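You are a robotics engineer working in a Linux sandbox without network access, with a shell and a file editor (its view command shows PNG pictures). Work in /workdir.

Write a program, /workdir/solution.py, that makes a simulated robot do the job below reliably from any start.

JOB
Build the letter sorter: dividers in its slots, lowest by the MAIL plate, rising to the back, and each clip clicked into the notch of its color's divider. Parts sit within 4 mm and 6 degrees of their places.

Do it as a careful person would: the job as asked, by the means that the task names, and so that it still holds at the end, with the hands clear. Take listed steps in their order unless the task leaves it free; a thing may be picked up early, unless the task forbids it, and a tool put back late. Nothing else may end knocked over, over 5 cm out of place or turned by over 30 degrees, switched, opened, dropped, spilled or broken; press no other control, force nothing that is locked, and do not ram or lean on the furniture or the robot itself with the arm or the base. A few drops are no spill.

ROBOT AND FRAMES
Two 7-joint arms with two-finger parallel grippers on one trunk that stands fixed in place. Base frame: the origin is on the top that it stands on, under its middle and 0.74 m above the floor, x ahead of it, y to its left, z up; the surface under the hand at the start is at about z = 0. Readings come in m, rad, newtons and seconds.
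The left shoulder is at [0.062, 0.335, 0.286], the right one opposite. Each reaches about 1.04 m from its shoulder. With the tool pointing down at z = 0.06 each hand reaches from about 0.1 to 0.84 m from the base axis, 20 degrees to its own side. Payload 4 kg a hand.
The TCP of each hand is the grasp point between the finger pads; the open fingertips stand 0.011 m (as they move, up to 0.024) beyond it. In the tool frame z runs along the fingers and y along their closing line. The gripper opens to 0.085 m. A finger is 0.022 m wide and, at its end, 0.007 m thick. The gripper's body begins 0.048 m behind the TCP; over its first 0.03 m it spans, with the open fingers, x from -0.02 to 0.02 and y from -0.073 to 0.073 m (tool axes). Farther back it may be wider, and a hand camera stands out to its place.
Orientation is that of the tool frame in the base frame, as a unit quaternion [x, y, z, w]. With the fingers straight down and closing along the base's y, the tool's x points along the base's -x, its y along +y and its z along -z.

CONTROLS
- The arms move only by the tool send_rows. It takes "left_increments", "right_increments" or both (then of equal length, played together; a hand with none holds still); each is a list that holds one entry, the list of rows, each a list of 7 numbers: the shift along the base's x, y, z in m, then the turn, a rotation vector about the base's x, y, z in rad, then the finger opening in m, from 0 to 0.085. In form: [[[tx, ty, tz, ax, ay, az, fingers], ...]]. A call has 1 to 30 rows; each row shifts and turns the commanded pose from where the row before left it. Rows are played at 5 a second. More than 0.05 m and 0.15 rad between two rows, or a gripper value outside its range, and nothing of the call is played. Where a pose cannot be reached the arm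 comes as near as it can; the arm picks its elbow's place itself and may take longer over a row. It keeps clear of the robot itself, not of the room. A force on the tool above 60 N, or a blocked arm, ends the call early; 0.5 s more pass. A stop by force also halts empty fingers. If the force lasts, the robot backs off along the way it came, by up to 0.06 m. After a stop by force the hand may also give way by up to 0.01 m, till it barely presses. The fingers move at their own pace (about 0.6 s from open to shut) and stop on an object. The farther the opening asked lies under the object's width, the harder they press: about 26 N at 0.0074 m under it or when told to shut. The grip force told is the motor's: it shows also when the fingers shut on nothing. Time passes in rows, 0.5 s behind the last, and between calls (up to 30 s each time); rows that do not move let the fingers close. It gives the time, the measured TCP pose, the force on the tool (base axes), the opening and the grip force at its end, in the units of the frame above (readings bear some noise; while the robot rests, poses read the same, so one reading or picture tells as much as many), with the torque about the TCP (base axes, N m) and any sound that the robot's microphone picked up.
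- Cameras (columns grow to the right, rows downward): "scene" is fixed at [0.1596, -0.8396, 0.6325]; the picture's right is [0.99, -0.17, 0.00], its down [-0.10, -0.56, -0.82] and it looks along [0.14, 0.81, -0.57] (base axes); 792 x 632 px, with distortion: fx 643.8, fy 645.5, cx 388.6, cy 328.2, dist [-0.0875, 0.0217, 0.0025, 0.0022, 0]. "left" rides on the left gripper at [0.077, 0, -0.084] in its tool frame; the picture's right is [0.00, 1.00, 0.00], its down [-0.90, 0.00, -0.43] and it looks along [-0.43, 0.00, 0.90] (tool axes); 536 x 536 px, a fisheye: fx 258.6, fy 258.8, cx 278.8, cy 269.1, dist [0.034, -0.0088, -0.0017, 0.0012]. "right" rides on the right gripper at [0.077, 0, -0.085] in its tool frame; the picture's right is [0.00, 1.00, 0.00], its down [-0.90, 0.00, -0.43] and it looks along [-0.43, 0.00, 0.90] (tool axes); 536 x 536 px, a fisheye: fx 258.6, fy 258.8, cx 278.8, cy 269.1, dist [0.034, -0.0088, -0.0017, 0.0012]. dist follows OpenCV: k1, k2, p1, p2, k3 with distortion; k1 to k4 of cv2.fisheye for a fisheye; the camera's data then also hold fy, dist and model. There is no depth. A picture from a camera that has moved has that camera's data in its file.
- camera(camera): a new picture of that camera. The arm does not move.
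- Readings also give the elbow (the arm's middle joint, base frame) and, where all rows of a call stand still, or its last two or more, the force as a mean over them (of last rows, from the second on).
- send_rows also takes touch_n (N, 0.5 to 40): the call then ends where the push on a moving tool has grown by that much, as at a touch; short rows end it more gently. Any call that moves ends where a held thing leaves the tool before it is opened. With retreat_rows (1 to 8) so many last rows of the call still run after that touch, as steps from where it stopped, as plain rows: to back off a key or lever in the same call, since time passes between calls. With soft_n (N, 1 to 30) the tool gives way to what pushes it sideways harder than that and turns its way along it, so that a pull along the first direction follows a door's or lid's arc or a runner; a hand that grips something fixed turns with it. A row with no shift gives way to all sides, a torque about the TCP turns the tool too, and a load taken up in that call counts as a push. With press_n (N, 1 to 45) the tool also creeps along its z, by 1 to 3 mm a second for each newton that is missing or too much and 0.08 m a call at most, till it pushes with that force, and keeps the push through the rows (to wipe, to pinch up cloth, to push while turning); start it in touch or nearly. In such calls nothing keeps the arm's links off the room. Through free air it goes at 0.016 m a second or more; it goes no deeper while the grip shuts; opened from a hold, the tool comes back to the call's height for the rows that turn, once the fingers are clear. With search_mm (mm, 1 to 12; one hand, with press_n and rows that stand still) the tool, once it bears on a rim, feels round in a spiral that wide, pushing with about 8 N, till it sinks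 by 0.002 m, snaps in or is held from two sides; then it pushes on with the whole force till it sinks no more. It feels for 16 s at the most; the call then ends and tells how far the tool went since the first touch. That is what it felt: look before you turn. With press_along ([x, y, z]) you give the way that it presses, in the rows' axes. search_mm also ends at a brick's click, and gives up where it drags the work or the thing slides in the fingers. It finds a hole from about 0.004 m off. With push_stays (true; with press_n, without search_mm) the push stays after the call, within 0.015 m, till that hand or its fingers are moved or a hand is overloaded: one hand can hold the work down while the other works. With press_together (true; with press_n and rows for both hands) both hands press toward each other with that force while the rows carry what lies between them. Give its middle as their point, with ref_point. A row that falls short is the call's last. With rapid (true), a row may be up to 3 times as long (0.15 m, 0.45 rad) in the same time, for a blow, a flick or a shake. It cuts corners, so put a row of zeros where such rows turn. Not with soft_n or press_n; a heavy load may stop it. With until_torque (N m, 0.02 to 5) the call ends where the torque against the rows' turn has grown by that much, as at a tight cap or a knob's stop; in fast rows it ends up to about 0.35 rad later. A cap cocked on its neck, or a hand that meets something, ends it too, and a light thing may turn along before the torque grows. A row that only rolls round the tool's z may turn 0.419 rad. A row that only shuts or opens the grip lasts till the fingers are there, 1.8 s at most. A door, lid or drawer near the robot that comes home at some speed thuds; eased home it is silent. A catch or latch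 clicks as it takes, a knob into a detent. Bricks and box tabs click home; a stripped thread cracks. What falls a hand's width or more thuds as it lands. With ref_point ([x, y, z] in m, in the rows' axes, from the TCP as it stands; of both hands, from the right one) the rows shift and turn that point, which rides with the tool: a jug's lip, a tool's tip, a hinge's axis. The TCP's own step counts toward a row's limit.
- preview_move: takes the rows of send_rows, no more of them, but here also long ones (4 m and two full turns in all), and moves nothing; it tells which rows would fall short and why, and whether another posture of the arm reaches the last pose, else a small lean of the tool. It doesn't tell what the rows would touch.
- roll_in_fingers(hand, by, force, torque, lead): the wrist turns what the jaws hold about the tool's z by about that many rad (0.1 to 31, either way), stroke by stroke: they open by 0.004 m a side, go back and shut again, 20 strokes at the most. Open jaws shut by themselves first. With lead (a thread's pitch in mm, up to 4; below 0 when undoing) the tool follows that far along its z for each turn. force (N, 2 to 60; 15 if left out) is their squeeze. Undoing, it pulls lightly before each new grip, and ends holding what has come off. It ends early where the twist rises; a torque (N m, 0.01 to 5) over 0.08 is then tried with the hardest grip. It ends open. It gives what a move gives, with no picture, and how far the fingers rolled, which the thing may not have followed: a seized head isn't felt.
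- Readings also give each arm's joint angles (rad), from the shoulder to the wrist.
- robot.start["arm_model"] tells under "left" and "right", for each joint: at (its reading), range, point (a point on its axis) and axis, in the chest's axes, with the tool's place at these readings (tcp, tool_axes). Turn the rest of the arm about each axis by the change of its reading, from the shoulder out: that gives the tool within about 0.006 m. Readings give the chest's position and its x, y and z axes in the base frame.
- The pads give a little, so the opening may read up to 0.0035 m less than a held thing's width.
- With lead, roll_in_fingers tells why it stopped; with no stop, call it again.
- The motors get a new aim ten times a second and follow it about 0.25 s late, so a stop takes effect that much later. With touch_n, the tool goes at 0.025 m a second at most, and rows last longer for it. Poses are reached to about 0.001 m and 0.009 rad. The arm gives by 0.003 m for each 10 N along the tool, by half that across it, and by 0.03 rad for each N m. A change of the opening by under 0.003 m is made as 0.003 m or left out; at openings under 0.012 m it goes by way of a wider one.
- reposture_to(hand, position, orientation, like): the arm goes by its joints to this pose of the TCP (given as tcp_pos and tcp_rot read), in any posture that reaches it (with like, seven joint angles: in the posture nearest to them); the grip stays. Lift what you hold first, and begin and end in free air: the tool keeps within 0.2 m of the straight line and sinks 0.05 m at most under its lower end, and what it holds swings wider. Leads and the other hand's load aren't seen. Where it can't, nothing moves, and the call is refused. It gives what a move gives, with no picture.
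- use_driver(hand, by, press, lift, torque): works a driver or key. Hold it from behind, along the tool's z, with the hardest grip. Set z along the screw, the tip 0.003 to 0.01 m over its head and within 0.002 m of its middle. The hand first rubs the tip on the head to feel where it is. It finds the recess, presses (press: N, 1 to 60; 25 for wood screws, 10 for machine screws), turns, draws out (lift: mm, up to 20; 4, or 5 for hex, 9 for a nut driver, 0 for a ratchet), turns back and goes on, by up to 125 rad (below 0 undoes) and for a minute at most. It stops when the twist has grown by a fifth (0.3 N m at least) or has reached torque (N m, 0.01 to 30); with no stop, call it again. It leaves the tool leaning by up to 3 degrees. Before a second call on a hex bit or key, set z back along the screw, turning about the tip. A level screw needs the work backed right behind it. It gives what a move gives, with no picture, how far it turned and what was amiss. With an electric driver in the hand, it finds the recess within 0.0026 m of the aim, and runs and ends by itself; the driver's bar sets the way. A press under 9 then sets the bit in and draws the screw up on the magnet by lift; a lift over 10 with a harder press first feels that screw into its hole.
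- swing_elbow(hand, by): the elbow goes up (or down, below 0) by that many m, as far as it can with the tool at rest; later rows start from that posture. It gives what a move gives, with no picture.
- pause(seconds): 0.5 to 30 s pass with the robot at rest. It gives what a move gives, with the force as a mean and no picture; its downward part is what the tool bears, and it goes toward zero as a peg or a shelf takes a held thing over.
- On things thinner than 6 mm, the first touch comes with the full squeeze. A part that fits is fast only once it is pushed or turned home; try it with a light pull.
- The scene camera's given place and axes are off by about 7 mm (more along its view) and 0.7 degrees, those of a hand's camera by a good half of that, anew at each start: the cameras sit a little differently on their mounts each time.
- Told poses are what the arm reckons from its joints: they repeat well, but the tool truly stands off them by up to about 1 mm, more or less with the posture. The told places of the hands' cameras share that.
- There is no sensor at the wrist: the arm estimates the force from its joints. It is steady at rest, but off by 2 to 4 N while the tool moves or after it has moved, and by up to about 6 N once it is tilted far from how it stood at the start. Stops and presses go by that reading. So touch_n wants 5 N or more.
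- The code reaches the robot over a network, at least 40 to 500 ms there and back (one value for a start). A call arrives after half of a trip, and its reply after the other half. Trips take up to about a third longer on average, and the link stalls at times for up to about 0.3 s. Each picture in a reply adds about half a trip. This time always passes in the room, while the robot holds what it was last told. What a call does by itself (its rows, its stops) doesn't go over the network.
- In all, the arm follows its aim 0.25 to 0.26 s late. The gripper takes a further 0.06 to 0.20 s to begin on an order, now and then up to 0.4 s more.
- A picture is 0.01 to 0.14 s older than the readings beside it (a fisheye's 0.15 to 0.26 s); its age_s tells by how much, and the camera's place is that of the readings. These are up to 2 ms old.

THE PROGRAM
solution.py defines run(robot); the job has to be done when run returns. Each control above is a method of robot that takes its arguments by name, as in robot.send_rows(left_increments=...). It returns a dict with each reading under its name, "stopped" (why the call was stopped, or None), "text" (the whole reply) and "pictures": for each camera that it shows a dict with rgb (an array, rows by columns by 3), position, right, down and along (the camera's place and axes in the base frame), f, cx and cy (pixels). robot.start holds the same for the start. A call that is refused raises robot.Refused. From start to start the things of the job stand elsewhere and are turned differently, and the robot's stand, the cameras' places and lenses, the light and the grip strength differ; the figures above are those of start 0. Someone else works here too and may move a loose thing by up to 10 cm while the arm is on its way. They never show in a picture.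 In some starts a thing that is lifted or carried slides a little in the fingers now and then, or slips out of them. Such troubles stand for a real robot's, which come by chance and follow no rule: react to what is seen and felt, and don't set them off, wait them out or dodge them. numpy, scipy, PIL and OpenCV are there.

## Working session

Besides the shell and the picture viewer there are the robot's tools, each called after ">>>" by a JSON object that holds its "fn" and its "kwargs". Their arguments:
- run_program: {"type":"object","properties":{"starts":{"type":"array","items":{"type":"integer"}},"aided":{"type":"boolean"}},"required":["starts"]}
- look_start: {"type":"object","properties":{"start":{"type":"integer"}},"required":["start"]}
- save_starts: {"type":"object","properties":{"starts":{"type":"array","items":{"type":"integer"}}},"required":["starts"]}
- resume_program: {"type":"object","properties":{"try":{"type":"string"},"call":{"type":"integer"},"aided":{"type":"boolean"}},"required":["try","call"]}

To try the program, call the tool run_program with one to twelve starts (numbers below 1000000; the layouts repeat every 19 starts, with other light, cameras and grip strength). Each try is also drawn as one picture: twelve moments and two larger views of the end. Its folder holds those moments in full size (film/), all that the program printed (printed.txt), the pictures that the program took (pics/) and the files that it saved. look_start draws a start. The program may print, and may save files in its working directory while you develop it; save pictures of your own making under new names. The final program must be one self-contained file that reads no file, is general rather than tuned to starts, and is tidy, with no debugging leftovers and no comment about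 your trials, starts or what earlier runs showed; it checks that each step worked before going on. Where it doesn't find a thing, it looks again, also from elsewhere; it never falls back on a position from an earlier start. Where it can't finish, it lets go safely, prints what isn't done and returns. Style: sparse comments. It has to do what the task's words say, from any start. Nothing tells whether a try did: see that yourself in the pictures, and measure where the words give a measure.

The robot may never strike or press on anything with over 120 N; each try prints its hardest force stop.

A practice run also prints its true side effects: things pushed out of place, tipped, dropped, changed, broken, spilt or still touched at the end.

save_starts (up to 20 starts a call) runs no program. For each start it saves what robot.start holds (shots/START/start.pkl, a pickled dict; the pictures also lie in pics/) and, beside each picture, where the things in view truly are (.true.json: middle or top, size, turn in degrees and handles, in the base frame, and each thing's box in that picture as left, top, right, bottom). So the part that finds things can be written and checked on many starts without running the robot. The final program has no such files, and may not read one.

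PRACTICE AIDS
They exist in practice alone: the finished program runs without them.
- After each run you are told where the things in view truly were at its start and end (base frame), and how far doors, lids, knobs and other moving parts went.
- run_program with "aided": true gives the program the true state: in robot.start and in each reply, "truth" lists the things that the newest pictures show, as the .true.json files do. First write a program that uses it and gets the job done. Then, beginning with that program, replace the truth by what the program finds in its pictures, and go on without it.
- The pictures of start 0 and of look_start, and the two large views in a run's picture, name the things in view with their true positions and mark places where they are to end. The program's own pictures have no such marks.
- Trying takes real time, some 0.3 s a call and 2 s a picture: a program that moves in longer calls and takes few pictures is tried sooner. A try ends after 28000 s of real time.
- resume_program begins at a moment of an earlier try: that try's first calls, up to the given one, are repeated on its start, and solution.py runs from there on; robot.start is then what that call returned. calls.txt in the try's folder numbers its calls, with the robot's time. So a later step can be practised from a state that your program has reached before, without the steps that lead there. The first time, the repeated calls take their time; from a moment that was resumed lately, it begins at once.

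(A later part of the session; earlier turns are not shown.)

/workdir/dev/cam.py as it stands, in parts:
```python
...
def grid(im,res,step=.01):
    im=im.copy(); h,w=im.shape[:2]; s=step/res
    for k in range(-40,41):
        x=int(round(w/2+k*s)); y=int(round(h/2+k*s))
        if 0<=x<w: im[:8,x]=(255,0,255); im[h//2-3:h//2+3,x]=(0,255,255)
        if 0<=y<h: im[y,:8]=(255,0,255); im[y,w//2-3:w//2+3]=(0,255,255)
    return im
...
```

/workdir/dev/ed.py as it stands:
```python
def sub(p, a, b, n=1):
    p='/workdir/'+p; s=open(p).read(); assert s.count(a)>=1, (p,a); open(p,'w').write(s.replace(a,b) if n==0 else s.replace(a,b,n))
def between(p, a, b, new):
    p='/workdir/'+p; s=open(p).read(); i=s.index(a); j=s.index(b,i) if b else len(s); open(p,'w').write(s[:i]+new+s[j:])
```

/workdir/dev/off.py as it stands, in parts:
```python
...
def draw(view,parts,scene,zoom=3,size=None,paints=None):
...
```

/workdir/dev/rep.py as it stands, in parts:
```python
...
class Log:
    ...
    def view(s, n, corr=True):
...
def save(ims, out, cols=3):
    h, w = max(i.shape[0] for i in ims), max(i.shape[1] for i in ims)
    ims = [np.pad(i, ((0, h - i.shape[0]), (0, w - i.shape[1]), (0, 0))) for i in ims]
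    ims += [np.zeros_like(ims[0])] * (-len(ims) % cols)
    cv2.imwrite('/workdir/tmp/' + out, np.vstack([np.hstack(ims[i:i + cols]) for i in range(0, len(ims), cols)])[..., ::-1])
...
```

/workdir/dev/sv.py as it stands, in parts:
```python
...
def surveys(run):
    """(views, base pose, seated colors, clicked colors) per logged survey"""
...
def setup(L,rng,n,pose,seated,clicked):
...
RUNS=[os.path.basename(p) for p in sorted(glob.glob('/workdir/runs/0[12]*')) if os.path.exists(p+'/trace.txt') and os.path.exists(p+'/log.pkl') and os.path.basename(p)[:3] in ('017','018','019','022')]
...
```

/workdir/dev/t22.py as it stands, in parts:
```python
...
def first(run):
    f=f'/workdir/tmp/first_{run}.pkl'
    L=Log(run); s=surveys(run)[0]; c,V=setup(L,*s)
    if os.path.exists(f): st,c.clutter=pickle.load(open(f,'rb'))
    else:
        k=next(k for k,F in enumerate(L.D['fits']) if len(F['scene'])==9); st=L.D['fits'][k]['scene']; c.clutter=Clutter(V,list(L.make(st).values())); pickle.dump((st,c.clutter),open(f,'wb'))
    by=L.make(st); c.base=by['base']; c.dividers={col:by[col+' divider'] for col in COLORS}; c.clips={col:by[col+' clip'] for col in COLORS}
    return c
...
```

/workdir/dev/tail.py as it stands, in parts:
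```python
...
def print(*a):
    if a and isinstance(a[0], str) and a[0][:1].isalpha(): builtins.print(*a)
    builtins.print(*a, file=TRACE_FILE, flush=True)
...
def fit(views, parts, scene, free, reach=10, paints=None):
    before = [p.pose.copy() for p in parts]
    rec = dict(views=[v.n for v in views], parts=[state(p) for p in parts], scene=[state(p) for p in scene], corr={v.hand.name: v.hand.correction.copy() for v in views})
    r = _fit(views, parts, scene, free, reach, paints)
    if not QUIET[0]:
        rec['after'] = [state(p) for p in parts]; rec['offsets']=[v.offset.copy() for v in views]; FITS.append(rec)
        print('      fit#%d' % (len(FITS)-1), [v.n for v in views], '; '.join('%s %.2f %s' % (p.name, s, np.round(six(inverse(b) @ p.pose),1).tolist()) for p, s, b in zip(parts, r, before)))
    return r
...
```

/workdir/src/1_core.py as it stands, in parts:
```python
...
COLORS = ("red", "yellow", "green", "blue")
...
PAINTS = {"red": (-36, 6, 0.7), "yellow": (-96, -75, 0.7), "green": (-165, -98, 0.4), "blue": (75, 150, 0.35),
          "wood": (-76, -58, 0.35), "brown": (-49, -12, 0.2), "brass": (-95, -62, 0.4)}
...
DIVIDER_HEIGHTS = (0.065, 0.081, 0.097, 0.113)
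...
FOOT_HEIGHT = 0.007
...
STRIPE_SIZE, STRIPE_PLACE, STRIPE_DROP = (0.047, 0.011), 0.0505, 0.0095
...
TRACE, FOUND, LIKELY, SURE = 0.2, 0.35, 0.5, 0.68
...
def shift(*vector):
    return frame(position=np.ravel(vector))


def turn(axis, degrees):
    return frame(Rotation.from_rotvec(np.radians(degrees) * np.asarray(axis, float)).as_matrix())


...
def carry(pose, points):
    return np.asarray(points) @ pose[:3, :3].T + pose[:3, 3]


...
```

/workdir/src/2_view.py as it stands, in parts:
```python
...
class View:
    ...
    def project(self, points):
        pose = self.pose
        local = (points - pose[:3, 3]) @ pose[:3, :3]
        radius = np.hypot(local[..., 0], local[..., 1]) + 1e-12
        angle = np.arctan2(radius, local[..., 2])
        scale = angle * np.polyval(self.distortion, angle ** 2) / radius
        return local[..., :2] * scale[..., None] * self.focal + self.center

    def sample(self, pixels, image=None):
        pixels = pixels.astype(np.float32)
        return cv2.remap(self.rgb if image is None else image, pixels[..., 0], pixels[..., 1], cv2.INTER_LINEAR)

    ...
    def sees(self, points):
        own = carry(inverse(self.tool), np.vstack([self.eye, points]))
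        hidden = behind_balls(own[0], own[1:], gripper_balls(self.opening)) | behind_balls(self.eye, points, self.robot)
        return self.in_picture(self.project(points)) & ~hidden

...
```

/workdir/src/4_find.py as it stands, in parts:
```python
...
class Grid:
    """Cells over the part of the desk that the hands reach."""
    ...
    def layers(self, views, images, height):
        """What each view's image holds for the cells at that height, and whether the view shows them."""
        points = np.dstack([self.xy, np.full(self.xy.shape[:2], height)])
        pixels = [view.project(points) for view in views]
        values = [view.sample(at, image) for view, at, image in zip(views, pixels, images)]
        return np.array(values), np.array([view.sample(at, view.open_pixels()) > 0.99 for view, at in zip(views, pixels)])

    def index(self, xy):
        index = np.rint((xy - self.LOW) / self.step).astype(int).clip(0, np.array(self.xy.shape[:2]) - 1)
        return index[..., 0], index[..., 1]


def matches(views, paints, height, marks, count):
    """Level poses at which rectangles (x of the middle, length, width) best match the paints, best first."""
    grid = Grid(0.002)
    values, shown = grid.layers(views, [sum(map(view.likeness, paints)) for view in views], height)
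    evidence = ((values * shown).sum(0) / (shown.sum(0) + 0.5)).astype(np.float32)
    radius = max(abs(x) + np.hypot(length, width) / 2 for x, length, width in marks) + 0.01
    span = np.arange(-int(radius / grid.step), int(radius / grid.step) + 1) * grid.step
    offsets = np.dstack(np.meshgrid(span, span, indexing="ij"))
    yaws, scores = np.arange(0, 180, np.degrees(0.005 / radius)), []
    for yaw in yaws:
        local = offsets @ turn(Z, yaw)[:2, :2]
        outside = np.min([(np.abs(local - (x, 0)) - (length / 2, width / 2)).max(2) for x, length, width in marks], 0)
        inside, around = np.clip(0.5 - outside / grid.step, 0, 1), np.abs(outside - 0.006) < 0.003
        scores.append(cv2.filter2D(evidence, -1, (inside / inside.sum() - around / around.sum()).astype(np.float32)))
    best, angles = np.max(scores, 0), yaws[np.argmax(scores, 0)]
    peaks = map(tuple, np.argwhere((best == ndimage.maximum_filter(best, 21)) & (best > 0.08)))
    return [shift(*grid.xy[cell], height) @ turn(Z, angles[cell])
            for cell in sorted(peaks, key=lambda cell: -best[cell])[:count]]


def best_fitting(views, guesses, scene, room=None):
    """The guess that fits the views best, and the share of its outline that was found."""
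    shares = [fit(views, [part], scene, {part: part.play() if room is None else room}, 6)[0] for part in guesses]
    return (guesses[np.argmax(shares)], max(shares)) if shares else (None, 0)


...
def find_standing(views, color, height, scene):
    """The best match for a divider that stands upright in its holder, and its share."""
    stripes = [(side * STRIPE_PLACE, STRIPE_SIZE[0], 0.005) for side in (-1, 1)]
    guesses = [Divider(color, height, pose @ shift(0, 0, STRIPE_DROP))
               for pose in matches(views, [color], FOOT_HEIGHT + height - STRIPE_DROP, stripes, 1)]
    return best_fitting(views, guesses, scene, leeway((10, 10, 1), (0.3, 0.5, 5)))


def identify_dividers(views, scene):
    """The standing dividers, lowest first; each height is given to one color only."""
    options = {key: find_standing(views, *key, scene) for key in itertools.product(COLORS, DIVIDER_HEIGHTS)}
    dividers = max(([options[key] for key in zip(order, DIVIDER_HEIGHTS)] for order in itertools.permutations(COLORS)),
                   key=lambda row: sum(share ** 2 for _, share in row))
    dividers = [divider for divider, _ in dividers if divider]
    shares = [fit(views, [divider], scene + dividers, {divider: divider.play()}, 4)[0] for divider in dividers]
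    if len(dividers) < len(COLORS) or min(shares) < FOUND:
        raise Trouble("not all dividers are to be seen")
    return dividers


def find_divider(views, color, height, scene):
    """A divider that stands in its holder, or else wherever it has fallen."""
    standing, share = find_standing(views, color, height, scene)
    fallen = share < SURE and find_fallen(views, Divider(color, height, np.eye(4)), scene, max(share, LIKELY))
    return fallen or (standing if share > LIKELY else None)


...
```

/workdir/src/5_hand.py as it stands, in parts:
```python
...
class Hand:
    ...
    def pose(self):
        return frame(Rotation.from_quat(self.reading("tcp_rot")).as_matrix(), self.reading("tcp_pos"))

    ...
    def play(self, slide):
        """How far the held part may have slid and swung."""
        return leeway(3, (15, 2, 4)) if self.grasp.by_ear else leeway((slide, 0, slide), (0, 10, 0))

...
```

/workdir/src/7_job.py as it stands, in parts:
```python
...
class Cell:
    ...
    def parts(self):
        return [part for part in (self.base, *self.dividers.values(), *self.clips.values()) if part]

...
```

View /workdir/tmp/a.png

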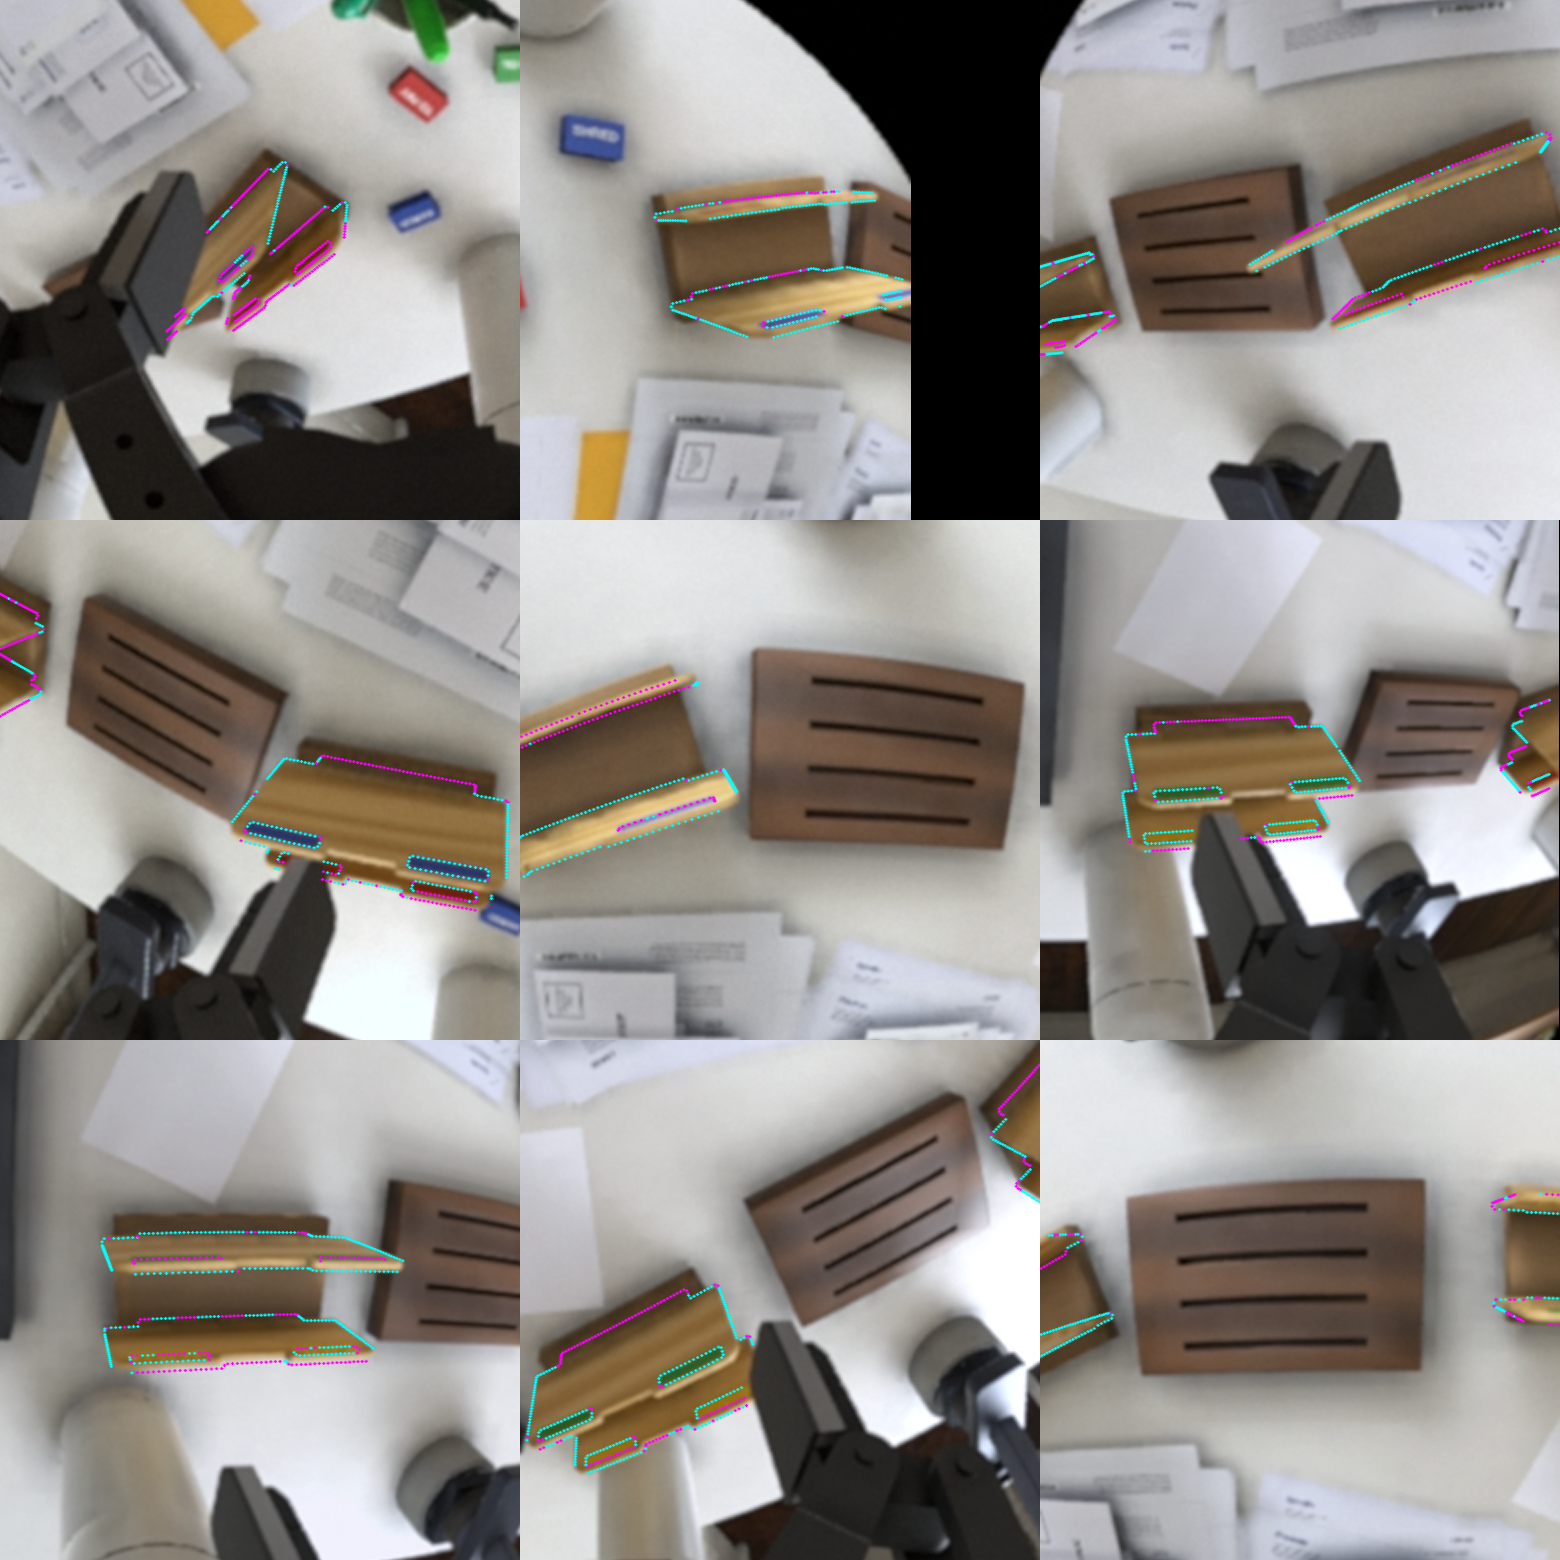

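```bash
cd /workdir/dev; cat > t25.py <<'E'
exec(open('t22.py').read().split("\nif __name__")[0])
def hs(rgb):
    r,g,b=np.moveaxis(np.log(rgb+0.03),-1,0); return np.degrees(np.arctan2(b-g,r-g)),np.hypot(r-g,b-g)
for run in RUNS:
    L=Log(run); s=surveys(run)[0]
    if run=='022_start27': s=(range(0,9),16,*s[2:])
    _,V=setup(L,*s); c=first(run); S=c.parts(); out=[]
    for name in ('right','left'):
      top=[];face=[];base=[]
      for v in V:
        if v.hand.name!=name: continue
        for d in c.dividers.values():
            if np.linalg.norm(v.eye-d.pose[:3,3])>0.32: continue
            P=carry(d.pose,[(x*sg,0,0) for x in np.linspace(0.025,0.075,12) for sg in (-1,1)]); P=P[v.sees(P)]
            if len(P): top.append(v.sample(v.project(P[None]))[0])
        P=carry(c.base.pose,[(x,y,0.024) for x in (-0.04,0,0.04) for y in (-0.028,0,0.028)]); P=P[v.sees(P)]
        if len(P) and np.linalg.norm(v.eye-c.base.pose[:3,3])<0.42: base.append(v.sample(v.project(P[None]))[0])
      h,sat=hs(np.vstack(top)); out.append('%s top hue %s sat %s'%(name[0],np.round(np.percentile(h,[10,50,90])),np.percentile(sat,[10,50])))
      if base: h,sat=hs(np.vstack(base)); out.append('base %s'%np.round(np.percentile(h,[5,50])))
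    pk=matches(V,['red'],FOOT_HEIGHT+0.065-STRIPE_DROP,[(side*STRIPE_PLACE,STRIPE_SIZE[0],0.005) for side in (-1,1)],4)
    print(run[4:],' '.join(out),'red peaks',[int(1000*np.linalg.norm((p-c.dividers['red'].pose)[:2,3])) for p in pk],flush=True)
E
time python t25.py
```

```text
start0 r top hue [-68. -64. -61.] sat [0.33 0.41] base [-43. -37.] l top hue [-64. -63. -61.] sat [0.3  0.37] base [-38. -33.] red peaks [3, 100, 103, 118]
start10 r top hue [-68. -67. -64.] sat [0.36 0.43] l top hue [-67. -63. -60.] sat [0.26 0.34] base [-43. -34.] red peaks [3, 100, 103]
start12 r top hue [-65. -64. -62.] sat [0.31 0.37] l top hue [-66. -64. -62.] sat [0.27 0.38] base [-38. -31.] red peaks [1, 100, 100, 187]
start3 r top hue [-67. -64. -61.] sat [0.36 0.41] base [-44. -39.] l top hue [-69. -67. -64.] sat [0.31 0.37] base [-42. -32.] red peaks [3, 101, 556, 643]
start7 r top hue [-68. -65. -60.] sat [0.28 0.4 ] l top hue [-68. -65. -63.] sat [0.09 0.43] base [-43. -31.] red peaks [2, 102, 99]
start9 r top hue [-67. -66. -64.] sat [0.36 0.41] base [-44. -37.] l top hue [-68. -66. -65.] sat [0.34 0.4 ] base [-42. -30.] red peaks [2, 101, 101, 578]
start13 r top hue [-67. -65. -63.] sat [0.37 0.41] l top hue [-67. -64. -62.] sat [0.33 0.4 ] base [-45. -32.] red peaks [1, 102, 101]
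start14 r top hue [-67. -65. -61.] sat [0.35 0.4 ] base [-46. -41.] l top hue [-69. -67. -61.] sat [0.19 0.36] base [-45. -29.] red peaks [2, 102, 99, 125]
start15 r top hue [-69. -65. -62.] sat [0.3  0.38] base [-44. -40.] l top hue [-72. -67. -66.] sat [0.31 0.42] base [-41. -33.] red peaks [2, 101, 101]
start16 r top hue [-68. -66. -64.] sat [0.35 0.41] l top hue [-69. -66. -64.] sat [0.29 0.41] base [-42. -35.] red peaks [2, 103, 107]
start19 r top hue [-67. -65. -62.] sat [0.36 0.41] base [-46. -42.] l top hue [-67. -65. -61.] sat [0.29 0.32] base [-42. -35.] red peaks [3, 100, 98]
start20 r top hue [-66. -65. -62.] sat [0.34 0.4 ] base [-42. -37.] l top hue [-66. -63. -60.] sat [0.28 0.34] base [-46. -33.] red peaks [4, 99, 103, 515]
start21 r top hue [-66. -64. -60.] sat [0.39 0.43] l top hue [-67. -64. -61.] sat [0.3  0.38] base [-42. -32.] red peaks [3, 104, 99, 190]
start23 r top hue [-68. -66. -63.] sat [0.33 0.4 ] l top hue [-67. -65. -51.] sat [0.18 0.4 ] base [-42. -32.] red peaks [2, 102, 99]
start33 r top hue [-67. -64. -61.] sat [0.33 0.4 ] base [-44. -41.] l top hue [-71. -67. -64.] sat [0.28 0.38] base [-41. -33.] red peaks [1, 102, 124, 99]
start35 r top hue [-67. -66. -63.] sat [0.34 0.39] l top hue [-68. -66. -62.] sat [0.27 0.34] base [-44. -37.] red peaks [1, 106, 100]
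start24 r top hue [-68. -64. -62.] sat [0.33 0.39] base [-44. -38.] l top hue [-68. -66. -64.] sat [0.24 0.33] base [-41. -28.] red peaks [3, 101, 102]
start25 r top hue [-69. -65. -62.] sat [0.33 0.41] l top hue [-67. -65. -60.] sat [0.21 0.39] base [-43. -36.] red peaks [3, 100, 102]
start26 r top hue [-68. -64. -58.] sat [0.17 0.39] l top hue [-69. -65. -62.] sat [0.09 0.37] base [-46. -33.] red peaks [4, 104, 97]
start27 r top hue [-66. -64. -60.] sat [0.27 0.36] base [-42. -38.] l top hue [-68. -64. -59.] sat [0.18 0.34] base [-37. -31.] red peaks [3, 99]
start28 r top hue [-65. -63. -59.] sat [0.3  0.38] base [-45. -39.] l top hue [-68. -66. -64.] sat [0.3  0.39] base [-40. -27.] red peaks [3, 101, 101]
start29 r top hue [-68. -66. -64.] sat [0.31 0.41] l top hue [-68. -65. -61.] sat [0.29 0.39] base [-42. -32.] red peaks [3, 104, 86, 526]
real	0m31.530s
user	0m30.602s
sys	0m1.370s
```

```bash
cd /workdir/dev; cat > t26.py <<'E'
exec(open('t22.py').read().split("\nif __name__")[0])
def run_case(run,rng,n):
    L=Log(run); s=surveys(run)[0]; c,V=setup(L,rng,n,*s[2:])
    for wood in ((-76,-58,0.35),(-76,-56,0.28),(-78,-55,0.22)):
        PAINTS['wood']=wood
        options={key:find_standing(V,*key,[c.base]) for key in itertools.product(COLORS,DIVIDER_HEIGHTS)}
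        D=[options[k][0] for k in zip(COLORS,DIVIDER_HEIGHTS)]
        print(run,rng,wood,' | '.join(' '.join('%.2f'%options[col,h][1] for h in DIVIDER_HEIGHTS) for col in COLORS),'final',['%.2f'%fit(V,[d],[c.base]+D,{d:d.play()},4)[0] for d in D],flush=True)
if sys.argv[1]=='a':
    run_case('022_start27',range(0,9),16); run_case('022_start27',range(17,26),25); run_case('019_start33',range(0,9),16)
else:
    run_case('022_start26',range(0,9),16); run_case('017_start0',range(0,9),16); run_case('017_start7',range(0,9),16)
E
(python t26.py a > /tmp/o1 & python t26.py b > /tmp/o2; wait); cat /tmp/o1 /tmp/o2
```

```text
022_start27 range(0, 9) (-76, -58, 0.35) 0.37 0.00 0.00 0.12 | 0.32 0.48 0.18 0.15 | 0.17 0.32 0.61 0.26 | 0.02 0.03 0.04 0.05 final ['0.36', '0.55', '0.67', '0.05']
022_start27 range(0, 9) (-76, -56, 0.28) 0.40 0.00 0.00 0.11 | 0.25 0.44 0.13 0.15 | 0.16 0.25 0.54 0.30 | 0.02 0.04 0.04 0.05 final ['0.39', '0.51', '0.61', '0.06']
022_start27 range(0, 9) (-78, -55, 0.22) 0.42 0.00 0.00 0.09 | 0.23 0.41 0.16 0.13 | 0.13 0.23 0.52 0.32 | 0.03 0.04 0.04 0.06 final ['0.43', '0.48', '0.57', '0.05']
022_start26 range(0, 9) (-76, -58, 0.35) 0.46 0.00 0.11 0.28 | 0.27 0.44 0.31 0.26 | 0.18 0.22 0.43 0.33 | 0.05 0.17 0.43 0.60 final ['0.55', '0.52', '0.48', '0.61']
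022_start26 range(0, 9) (-76, -56, 0.28) 0.47 0.00 0.17 0.24 | 0.25 0.42 0.30 0.22 | 0.17 0.21 0.34 0.33 | 0.06 0.20 0.40 0.53 final ['0.57', '0.50', '0.39', '0.54']
022_start26 range(0, 9) (-78, -55, 0.22) 0.46 0.00 0.18 0.22 | 0.24 0.41 0.26 0.20 | 0.17 0.19 0.25 0.32 | 0.07 0.22 0.36 0.50 final ['0.56', '0.50', '0.37', '0.50']
017_start0 range(0, 9) (-76, -58, 0.35) 0.52 0.22 0.02 0.45 | 0.33 0.54 0.19 0.15 | 0.19 0.44 0.62 0.26 | 0.03 0.04 0.54 0.71 final ['0.58', '0.62', '0.67', '0.71']
017_start0 range(0, 9) (-76, -56, 0.28) 0.55 0.19 0.02 0.52 | 0.30 0.50 0.19 0.20 | 0.16 0.32 0.54 0.28 | 0.03 0.05 0.58 0.71 final ['0.61', '0.58', '0.59', '0.72']
017_start0 range(0, 9) (-78, -55, 0.22) 0.57 0.23 0.03 0.33 | 0.30 0.48 0.21 0.16 | 0.11 0.27 0.52 0.28 | 0.03 0.05 0.51 0.69 final ['0.64', '0.53', '0.57', '0.70']
017_start7 range(0, 9) (-76, -58, 0.35) 0.47 0.20 0.15 0.27 | 0.23 0.61 0.31 0.27 | 0.22 0.31 0.57 0.34 | 0.05 0.19 0.42 0.62 final ['0.56', '0.72', '0.65', '0.63']
017_start7 range(0, 9) (-76, -56, 0.28) 0.47 0.24 0.17 0.26 | 0.22 0.57 0.31 0.23 | 0.20 0.28 0.49 0.35 | 0.06 0.21 0.34 0.57 final ['0.56', '0.67', '0.56', '0.56']
017_start7 range(0, 9) (-78, -55, 0.22) 0.46 0.22 0.18 0.19 | 0.21 0.54 0.30 0.21 | 0.19 0.27 0.45 0.35 | 0.06 0.22 0.29 0.52 final ['0.56', '0.64', '0.51', '0.52']Traceback (most recent call last):
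  File "/workdir/dev/t26.py", line 10, in <module>
    run_case('022_start27',range(0,9),16); run_case('022_start27',range(17,26),25); run_case('019_start33',range(0,9),16)
                                           ~~~~~~~~^^^^^^^^^^^^^^^^^^^^^^^^^^^^^^^
  File "/workdir/dev/t26.py", line 8, in run_case
    print(run,rng,wood,' | '.join(' '.join('%.2f'%options[col,h][1] for h in DIVIDER_HEIGHTS) for col in COLORS),'final',['%.2f'%fit(V,[d],[c.base]+D,{d:d.play()},4)[0] for d in D],flush=True)
                                                                                                                                                         ^^^^^^
AttributeError: 'NoneType' object has no attribute 'play'
```

```bash
cd /workdir/dev; cat > t27.py <<'E'
exec(open('t22.py').read().split("\nif __name__")[0])
import inspect
src=open('/workdir/src/4_find.py').read(); src=src[src.index('def matches'):src.index('def best_fitting')]
exec(src.replace('def matches','def matches2').replace('return [shift(*grid.xy[cell], height) @ turn(Z, angles[cell])','return [(grid.xy[cell],best[cell])').replace('best > 0.08','best > 0.02'))
def run_case(run,rng,n,show=False):
    L=Log(run); s=surveys(run)[0]; _,V=setup(L,rng,n,*s[2:]); c=first(run); o=[]
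    for col,h in zip(COLORS,DIVIDER_HEIGHTS):
        pk=matches2(V,[col],FOOT_HEIGHT+h-STRIPE_DROP,[(side*STRIPE_PLACE,STRIPE_SIZE[0],0.005) for side in (-1,1)],3)
        o.append(col[0]+' '+' '.join('%d:%.2f'%(1000*np.linalg.norm(p-c.dividers[col].pose[:2,3]),s) for p,s in pk))
    print(run[4:],' | '.join(o),flush=True)
    if show: save([np.ascontiguousarray(draw(v,[c.dividers['blue']],c.parts(),3,400)) for v in V],'a.png',5)
run_case('022_start27',range(0,9),16); run_case('022_start27',range(17,26),25,True)
for run in RUNS: run_case(run,*surveys(run)[0][:2])
E
python t27.py
```

```text
start27 r 3:0.12 99:0.08 182:0.06 | y 3:0.27 483:0.18 101:0.15 | g 3:0.34 99:0.20 101:0.17 | b 259:0.20 346:0.20 2:0.19
start27 r 504:0.07 2:0.07 232:0.06 | y 3:0.27 100:0.16 101:0.13 | g 3:0.37 99:0.24 101:0.16 | b 252:0.18 348:0.18 2:0.16
start0 r 3:0.31 100:0.16 103:0.16 | y 2:0.30 101:0.24 472:0.18 | g 2:0.40 101:0.23 100:0.21 | b 2:0.31 101:0.18 101:0.16
start10 r 3:0.16 100:0.09 103:0.09 | y 1:0.43 101:0.22 100:0.21 | g 2:0.38 100:0.20 101:0.19 | b 2:0.24 275:0.21 373:0.20
start12 r 1:0.27 100:0.15 100:0.11 | y 1:0.40 100:0.22 101:0.21 | g 1:0.34 101:0.21 735:0.17 | b 0:0.29 324:0.20 226:0.19
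start3 r 3:0.16 101:0.11 556:0.10 | y 2:0.44 99:0.24 101:0.20 | g 2:0.37 100:0.20 724:0.19 | b 2:0.36 100:0.20 101:0.16
start7 r 2:0.18 102:0.12 99:0.08 | y 2:0.55 100:0.32 101:0.25 | g 3:0.44 101:0.24 100:0.21 | b 2:0.29 102:0.17 99:0.16
start9 r 2:0.31 101:0.16 101:0.15 | y 1:0.44 100:0.25 101:0.20 | g 1:0.39 100:0.20 634:0.19 | b 1:0.30 100:0.17 269:0.16
start13 r 1:0.27 102:0.16 101:0.11 | y 2:0.46 99:0.24 102:0.21 | g 2:0.35 99:0.20 619:0.17 | b 2:0.31 271:0.26 369:0.26
start14 r 2:0.25 102:0.15 99:0.12 | y 3:0.39 100:0.23 427:0.21 | g 4:0.31 657:0.19 738:0.19 | b 1:0.23 346:0.14 98:0.14
start15 r 2:0.23 101:0.15 101:0.13 | y 1:0.43 425:0.25 102:0.23 | g 1:0.37 101:0.22 718:0.19 | b 0:0.21 100:0.13 367:0.13
start16 r 2:0.21 103:0.12 107:0.12 | y 1:0.48 101:0.27 100:0.25 | g 1:0.40 101:0.21 100:0.20 | b 3:0.24 292:0.18 204:0.17
start19 r 3:0.17 100:0.10 98:0.08 | y 3:0.39 100:0.24 101:0.17 | g 3:0.46 99:0.23 100:0.23 | b 1:0.23 100:0.17 335:0.14
start20 r 4:0.20 99:0.11 103:0.11 | y 1:0.35 100:0.24 57:0.13 | g 2:0.43 100:0.23 100:0.21 | b 4:0.22 352:0.15 270:0.15
start21 r 3:0.30 104:0.19 99:0.13 | y 1:0.49 100:0.30 100:0.22 | g 2:0.43 101:0.24 101:0.22 | b 2:0.37 103:0.22 101:0.17
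start23 r 2:0.19 102:0.12 99:0.09 | y 3:0.45 100:0.25 101:0.23 | g 3:0.32 102:0.18 99:0.17 | b 2:0.21 253:0.16 352:0.16
start33 r 1:0.18 102:0.11 124:0.10 | y 1:0.39 102:0.22 428:0.20 | g 2:0.36 101:0.20 742:0.19 | b 2:0.24 99:0.13 98:0.13
start35 r 1:0.17 106:0.10 100:0.09 | y 2:0.41 100:0.22 101:0.22 | g 2:0.35 100:0.20 101:0.18 | b 0:0.26 191:0.18 291:0.18
start24 r 3:0.33 101:0.19 102:0.16 | y 1:0.45 101:0.25 101:0.21 | g 2:0.35 100:0.19 730:0.19 | b 3:0.21 368:0.15 257:0.14
start25 r 3:0.22 100:0.13 102:0.12 | y 2:0.44 101:0.23 100:0.23 | g 0:0.37 99:0.22 102:0.18 | b 2:0.28 379:0.19 280:0.19
start26 r 4:0.19 104:0.13 97:0.09 | y 2:0.49 102:0.28 101:0.22 | g 3:0.37 101:0.21 100:0.19 | b 3:0.30 104:0.17 99:0.17
start27 r 3:0.14 488:0.10 101:0.10 | y 3:0.34 102:0.18 101:0.18 | g 3:0.31 101:0.17 721:0.16 | b 1:0.21 337:0.15 293:0.15
start28 r 3:0.23 101:0.11 101:0.11 | y 2:0.37 100:0.22 101:0.17 | g 2:0.33 100:0.20 709:0.18 | b 1:0.27 349:0.17 256:0.16
start29 r 3:0.19 104:0.11 86:0.10 | y 1:0.43 100:0.22 101:0.21 | g 2:0.38 100:0.20 99:0.18 | b 1:0.25 372:0.21 274:0.20
```

```bash
cd /workdir; cat > /tmp/e.py <<'E'
exec(open('/workdir/dev/ed.py').read())
between('src/4_find.py','def matches(','def best_fitting','''def rectangle_kernel(local, length, width, step):
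    """Weights that reward a filled rectangle with an empty rim."""
    outside = (np.abs(local) - (length / 2, width / 2)).max(2)
    inside, around = np.clip(0.5 - outside / step, 0, 1), np.abs(outside - 0.006) < 0.003
    return (inside / inside.sum() - around / around.sum()).astype(np.float32)


def matches(views, paints, height, marks, count):
    """Level poses at which all rectangles (x of the middle, length, width) match the paints, best first."""
    grid = Grid(0.002)
    values, shown = grid.layers(views, [sum(map(view.likeness, paints)) for view in views], height)
    evidence = ((values * shown).sum(0) / (shown.sum(0) + 0.5)).astype(np.float32)
    radius = max(abs(x) + np.hypot(length, width) / 2 for x, length, width in marks) + 0.01
    span = np.arange(-int(radius / grid.step), int(radius / grid.step) + 1) * grid.step
    offsets = np.dstack(np.meshgrid(span, span, indexing="ij"))
    yaws, scores = np.arange(0, 180, np.degrees(0.005 / radius)), []
    for yaw in yaws:
        kernels = [rectangle_kernel(offsets @ turn(Z, yaw)[:2, :2] - (x, 0), *size, grid.step) for x, *size in marks]
        scores.append(np.min([cv2.filter2D(evidence, -1, kernel) for kernel in kernels], 0))
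    best, angles = np.max(scores, 0), yaws[np.argmax(scores, 0)]
    peaks = map(tuple, np.argwhere((best == ndimage.maximum_filter(best, 21)) & (best > 0.06 / len(marks))))
    return [shift(*grid.xy[cell], height) @ turn(Z, angles[cell])
            for cell in sorted(peaks, key=lambda cell: -best[cell])[:count]]


''')
sub('dev/t27.py',".replace('best > 0.08','best > 0.02')",".replace('best > 0.06','best > 0.02')")
E
python /tmp/e.py; cd dev; python t27.py
```

```text
start27 r 3:0.11 182:0.06 84:0.06 | y 3:0.25 485:0.18 57:0.09 | g 3:0.32 680:0.07 689:0.07 | b 3:0.17 141:0.09 91:0.09
start27 r 506:0.07 4:0.05 538:0.05 | y 3:0.22 463:0.08 699:0.06 | g 3:0.29 709:0.09 643:0.06 | b 315:0.12 3:0.12 132:0.09
start0 r 3:0.31 529:0.07 112:0.07 | y 3:0.20 476:0.17 56:0.08 | g 2:0.39 688:0.10 643:0.08 | b 2:0.29 99:0.08 152:0.08
start10 r 4:0.15 102:0.09 154:0.06 | y 1:0.42 590:0.11 428:0.11 | g 2:0.38 693:0.11 664:0.08 | b 4:0.22 320:0.13 90:0.07
start12 r 1:0.23 187:0.08 120:0.08 | y 2:0.37 422:0.14 655:0.09 | g 1:0.30 698:0.09 711:0.08 | b 0:0.28 274:0.12 153:0.10
start3 r 3:0.15 643:0.10 562:0.09 | y 2:0.40 437:0.19 589:0.06 | g 2:0.36 711:0.09 644:0.09 | b 2:0.32 168:0.11 147:0.10
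start7 r 2:0.15 131:0.05 159:0.05 | y 1:0.49 467:0.11 410:0.10 | g 3:0.41 656:0.11 510:0.07 | b 0:0.29 115:0.06 296:0.06
start9 r 2:0.30 578:0.09 96:0.08 | y 3:0.40 426:0.16 363:0.09 | g 1:0.37 705:0.10 663:0.09 | b 1:0.29 296:0.10 193:0.09
start13 r 1:0.23 181:0.07 274:0.07 | y 2:0.44 435:0.10 603:0.09 | g 2:0.29 692:0.12 662:0.06 | b 2:0.29 318:0.11 83:0.08
start14 r 2:0.22 122:0.09 351:0.06 | y 3:0.35 427:0.21 707:0.09 | g 4:0.27 727:0.11 646:0.08 | b 1:0.20 57:0.07 310:0.06
start15 r 4:0.20 54:0.05 447:0.05 | y 1:0.40 427:0.24 685:0.12 | g 1:0.31 707:0.12 648:0.08 | b 0:0.19 310:0.08 120:0.06
start16 r 3:0.18 114:0.07 359:0.06 | y 2:0.46 428:0.11 642:0.08 | g 1:0.40 657:0.09 647:0.07 | b 1:0.21 239:0.10 32:0.07
start19 r 2:0.17 466:0.07 526:0.06 | y 1:0.32 477:0.14 57:0.11 | g 3:0.45 687:0.10 642:0.08 | b 3:0.22 159:0.08 89:0.07
start20 r 6:0.19 516:0.08 459:0.07 | y 1:0.27 477:0.13 60:0.11 | g 2:0.43 639:0.06 706:0.06 | b 4:0.22 173:0.07 179:0.07
start21 r 3:0.26 190:0.09 112:0.05 | y 1:0.45 486:0.13 429:0.12 | g 2:0.43 659:0.10 682:0.07 | b 3:0.34 297:0.09 109:0.06
start23 r 2:0.18 154:0.06 118:0.06 | y 3:0.41 428:0.13 357:0.08 | g 3:0.30 711:0.12 626:0.07 | b 2:0.18 298:0.09 178:0.06
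start33 r 4:0.16 124:0.09 345:0.08 | y 1:0.34 428:0.19 648:0.12 | g 2:0.31 730:0.15 647:0.08 | b 2:0.23 322:0.09 54:0.06
start35 r 3:0.15 117:0.07 76:0.05 | y 2:0.41 432:0.15 640:0.08 | g 3:0.34 683:0.12 654:0.08 | b 2:0.25 234:0.14 93:0.07
start24 r 3:0.32 607:0.05 59:0.05 | y 1:0.43 423:0.09 616:0.08 | g 2:0.33 663:0.10 715:0.08 | b 4:0.21 139:0.08 302:0.06
start25 r 4:0.21 540:0.05 175:0.05 | y 2:0.44 423:0.15 654:0.11 | g 0:0.36 699:0.09 593:0.05 | b 1:0.26 322:0.11 112:0.07
start26 r 6:0.18 128:0.06 164:0.05 | y 2:0.43 479:0.12 427:0.10 | g 3:0.36 648:0.09 511:0.07 | b 2:0.27 30:0.07 295:0.06
start27 r 4:0.11 457:0.08 505:0.08 | y 3:0.33 483:0.16 59:0.07 | g 3:0.30 668:0.08 714:0.07 | b 2:0.19 158:0.08 103:0.08
start28 r 3:0.22 567:0.08 97:0.07 | y 2:0.33 423:0.11 543:0.07 | g 2:0.32 702:0.10 666:0.09 | b 1:0.27 193:0.08 86:0.07
start29 r 3:0.18 98:0.10 530:0.08 | y 1:0.40 431:0.11 52:0.08 | g 2:0.37 663:0.10 617:0.06 | b 2:0.24 316:0.14 44:0.06
```

```bash
cd /workdir; cat > /tmp/e.py <<'E'
exec(open('/workdir/dev/ed.py').read())
sub('src/4_find.py','STRIPE_DROP, stripes, 1)]','STRIPE_DROP, stripes, 2)]')
sub('src/4_find.py','min(shares) < FOUND:','min(shares) < TRACE:')
sub('src/4_find.py','(standing if share > LIKELY else None)','(standing if share > TRACE else None)')
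E
python /tmp/e.py; python - <<'E'
import re,glob,numpy as np
np.set_printoptions(precision=2,suppress=True,linewidth=200)
R={}
for f in sorted(glob.glob('/workdir/runs/02[2]*/trace.txt')+glob.glob('/workdir/runs/01[89]*/trace.txt')):
    stage=''
    for l in open(f):
        m=re.match(r'\s+\d+ (\w+)',l)
        if m: stage=m.group(1)
        if ' grip ' in l: stage='held'
        if 'fit#' in l and stage not in ('','calibrated'):
            P=re.findall(r'(\w+ \w+|base) (\d\.\d\d) \[',l)
            key=(stage if stage in('seat_divider','mount_clip') else 'held','sorter' if P[0][0].endswith('base') else P[0][0].split()[1])
            R.setdefault(key,[]).append((np.mean([float(s) for _,s in P]),f[14:25],l.split()[0],P[0][0]))
for k,v in R.items():
    v.sort(); print(k,len(v),np.percentile([x[0] for x in v],[1,5,10,50])); print('    ',[(round(float(a),2),*b) for a,*b in v[:14]])
E
```

```text
('seat_divider', 'divider') 146 [0.55 0.64 0.7  0.84]
     [(0.38, '019_start35', 'fit#67', 'yellow divider'), (0.54, '022_start27', 'fit#10', 'yellow divider'), (0.57, '019_start19', 'fit#12', 'yellow divider'), (0.57, '022_start28', 'fit#166', 'green divider'), (0.59, '022_start28', 'fit#98', 'green divider'), (0.6, '019_start19', 'fit#13', 'yellow divider'), (0.62, '018_start16', 'fit#10', 'yellow divider'), (0.64, '018_start16', 'fit#11', 'yellow divider'), (0.64, '019_start35', 'fit#66', 'yellow divider'), (0.66, '019_start35', 'fit#10', 'yellow divider'), (0.67, '022_start29', 'fit#10', 'yellow divider'), (0.68, '019_start21', 'fit#11', 'yellow divider'), (0.68, '022_start25', 'fit#11', 'yellow divider'), (0.69, '022_start26', 'fit#11', 'yellow divider')]
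('held', 'sorter') 758 [0.65 0.69 0.71 0.8 ]
     [(0.53, '019_start35', 'fit#32', 'base'), (0.54, '019_start35', 'fit#33', 'base'), (0.61, '022_start27', 'fit#32', 'base'), (0.61, '022_start27', 'fit#33', 'base'), (0.63, '022_start28', 'fit#168', 'base'), (0.64, '019_start23', 'fit#74', 'base'), (0.65, '022_start28', 'fit#167', 'base'), (0.65, '022_start27', 'fit#72', 'base'), (0.65, '019_start23', 'fit#75', 'base'), (0.65, '022_start27', 'fit#75', 'base'), (0.65, '022_start27', 'fit#73', 'base'), (0.65, '022_start27', 'fit#76', 'base'), (0.66, '022_start28', 'fit#100', 'base'), (0.66, '019_start19', 'fit#80', 'base')]
('held', 'divider') 192 [0.17 0.39 0.6  0.82]
     [(0.1, '022_start28', 'fit#179', 'green divider'), (0.15, '022_start28', 'fit#131', 'green divider'), (0.17, '022_start28', 'fit#111', 'green divider'), (0.31, '022_start28', 'fit#175', 'green divider'), (0.32, '022_start28', 'fit#178', 'green divider'), (0.33, '022_start28', 'fit#107', 'green divider'), (0.34, '019_start35', 'fit#76', 'yellow divider'), (0.37, '022_start28', 'fit#109', 'green divider'), (0.37, '022_start28', 'fit#110', 'green divider'), (0.38, '019_start35', 'fit#78', 'yellow divider'), (0.39, '022_start28', 'fit#132', 'green divider'), (0.39, '022_start28', 'fit#177', 'green divider'), (0.43, '022_start28', 'fit#130', 'green divider'), (0.51, '018_start13', 'fit#9', 'red divider')]
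('mount_clip', 'clip') 162 [0.   0.29 0.73 0.9 ]
     [(0.0, '018_start14', 'fit#41', 'red clip'), (0.0, '019_start19', 'fit#45', 'red clip'), (0.0, '019_start35', 'fit#41', 'red clip'), (0.0, '022_start24', 'fit#54', 'yellow clip'), (0.0, '022_start27', 'fit#41', 'red clip'), (0.27, '022_start29', 'fit#88', 'green clip'), (0.28, '018_start13', 'fit#56', 'yellow clip'), (0.28, '018_start13', 'fit#58', 'yellow clip'), (0.28, '018_start13', 'fit#60', 'yellow clip'), (0.55, '022_start26', 'fit#57', 'red clip'), (0.61, '018_start15', 'fit#42', 'red clip'), (0.61, '022_start29', 'fit#53', 'yellow clip'), (0.62, '018_start15', 'fit#41', 'red clip'), (0.62, '022_start26', 'fit#77', 'green clip')]
('held', 'clip') 302 [0.17 0.2  0.27 0.83]
     [(0.0, '022_start26', 'fit#55', 'red clip'), (0.1, '022_start29', 'fit#91', 'red clip'), (0.16, '022_start28', 'fit#197', 'red clip'), (0.17, '022_start28', 'fit#186', 'red clip'), (0.17, '022_start28', 'fit#189', 'red clip'), (0.17, '022_start28', 'fit#208', 'red clip'), (0.17, '022_start28', 'fit#211', 'red clip'), (0.17, '022_start29', 'fit#94', 'red clip'), (0.17, '022_start29', 'fit#95', 'red clip'), (0.18, '022_start28', 'fit#192', 'red clip'), (0.18, '022_start28', 'fit#195', 'red clip'), (0.19, '022_start28', 'fit#206', 'red clip'), (0.19, '022_start28', 'fit#210', 'red clip'), (0.2, '022_start28', 'fit#188', 'red clip')]
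```

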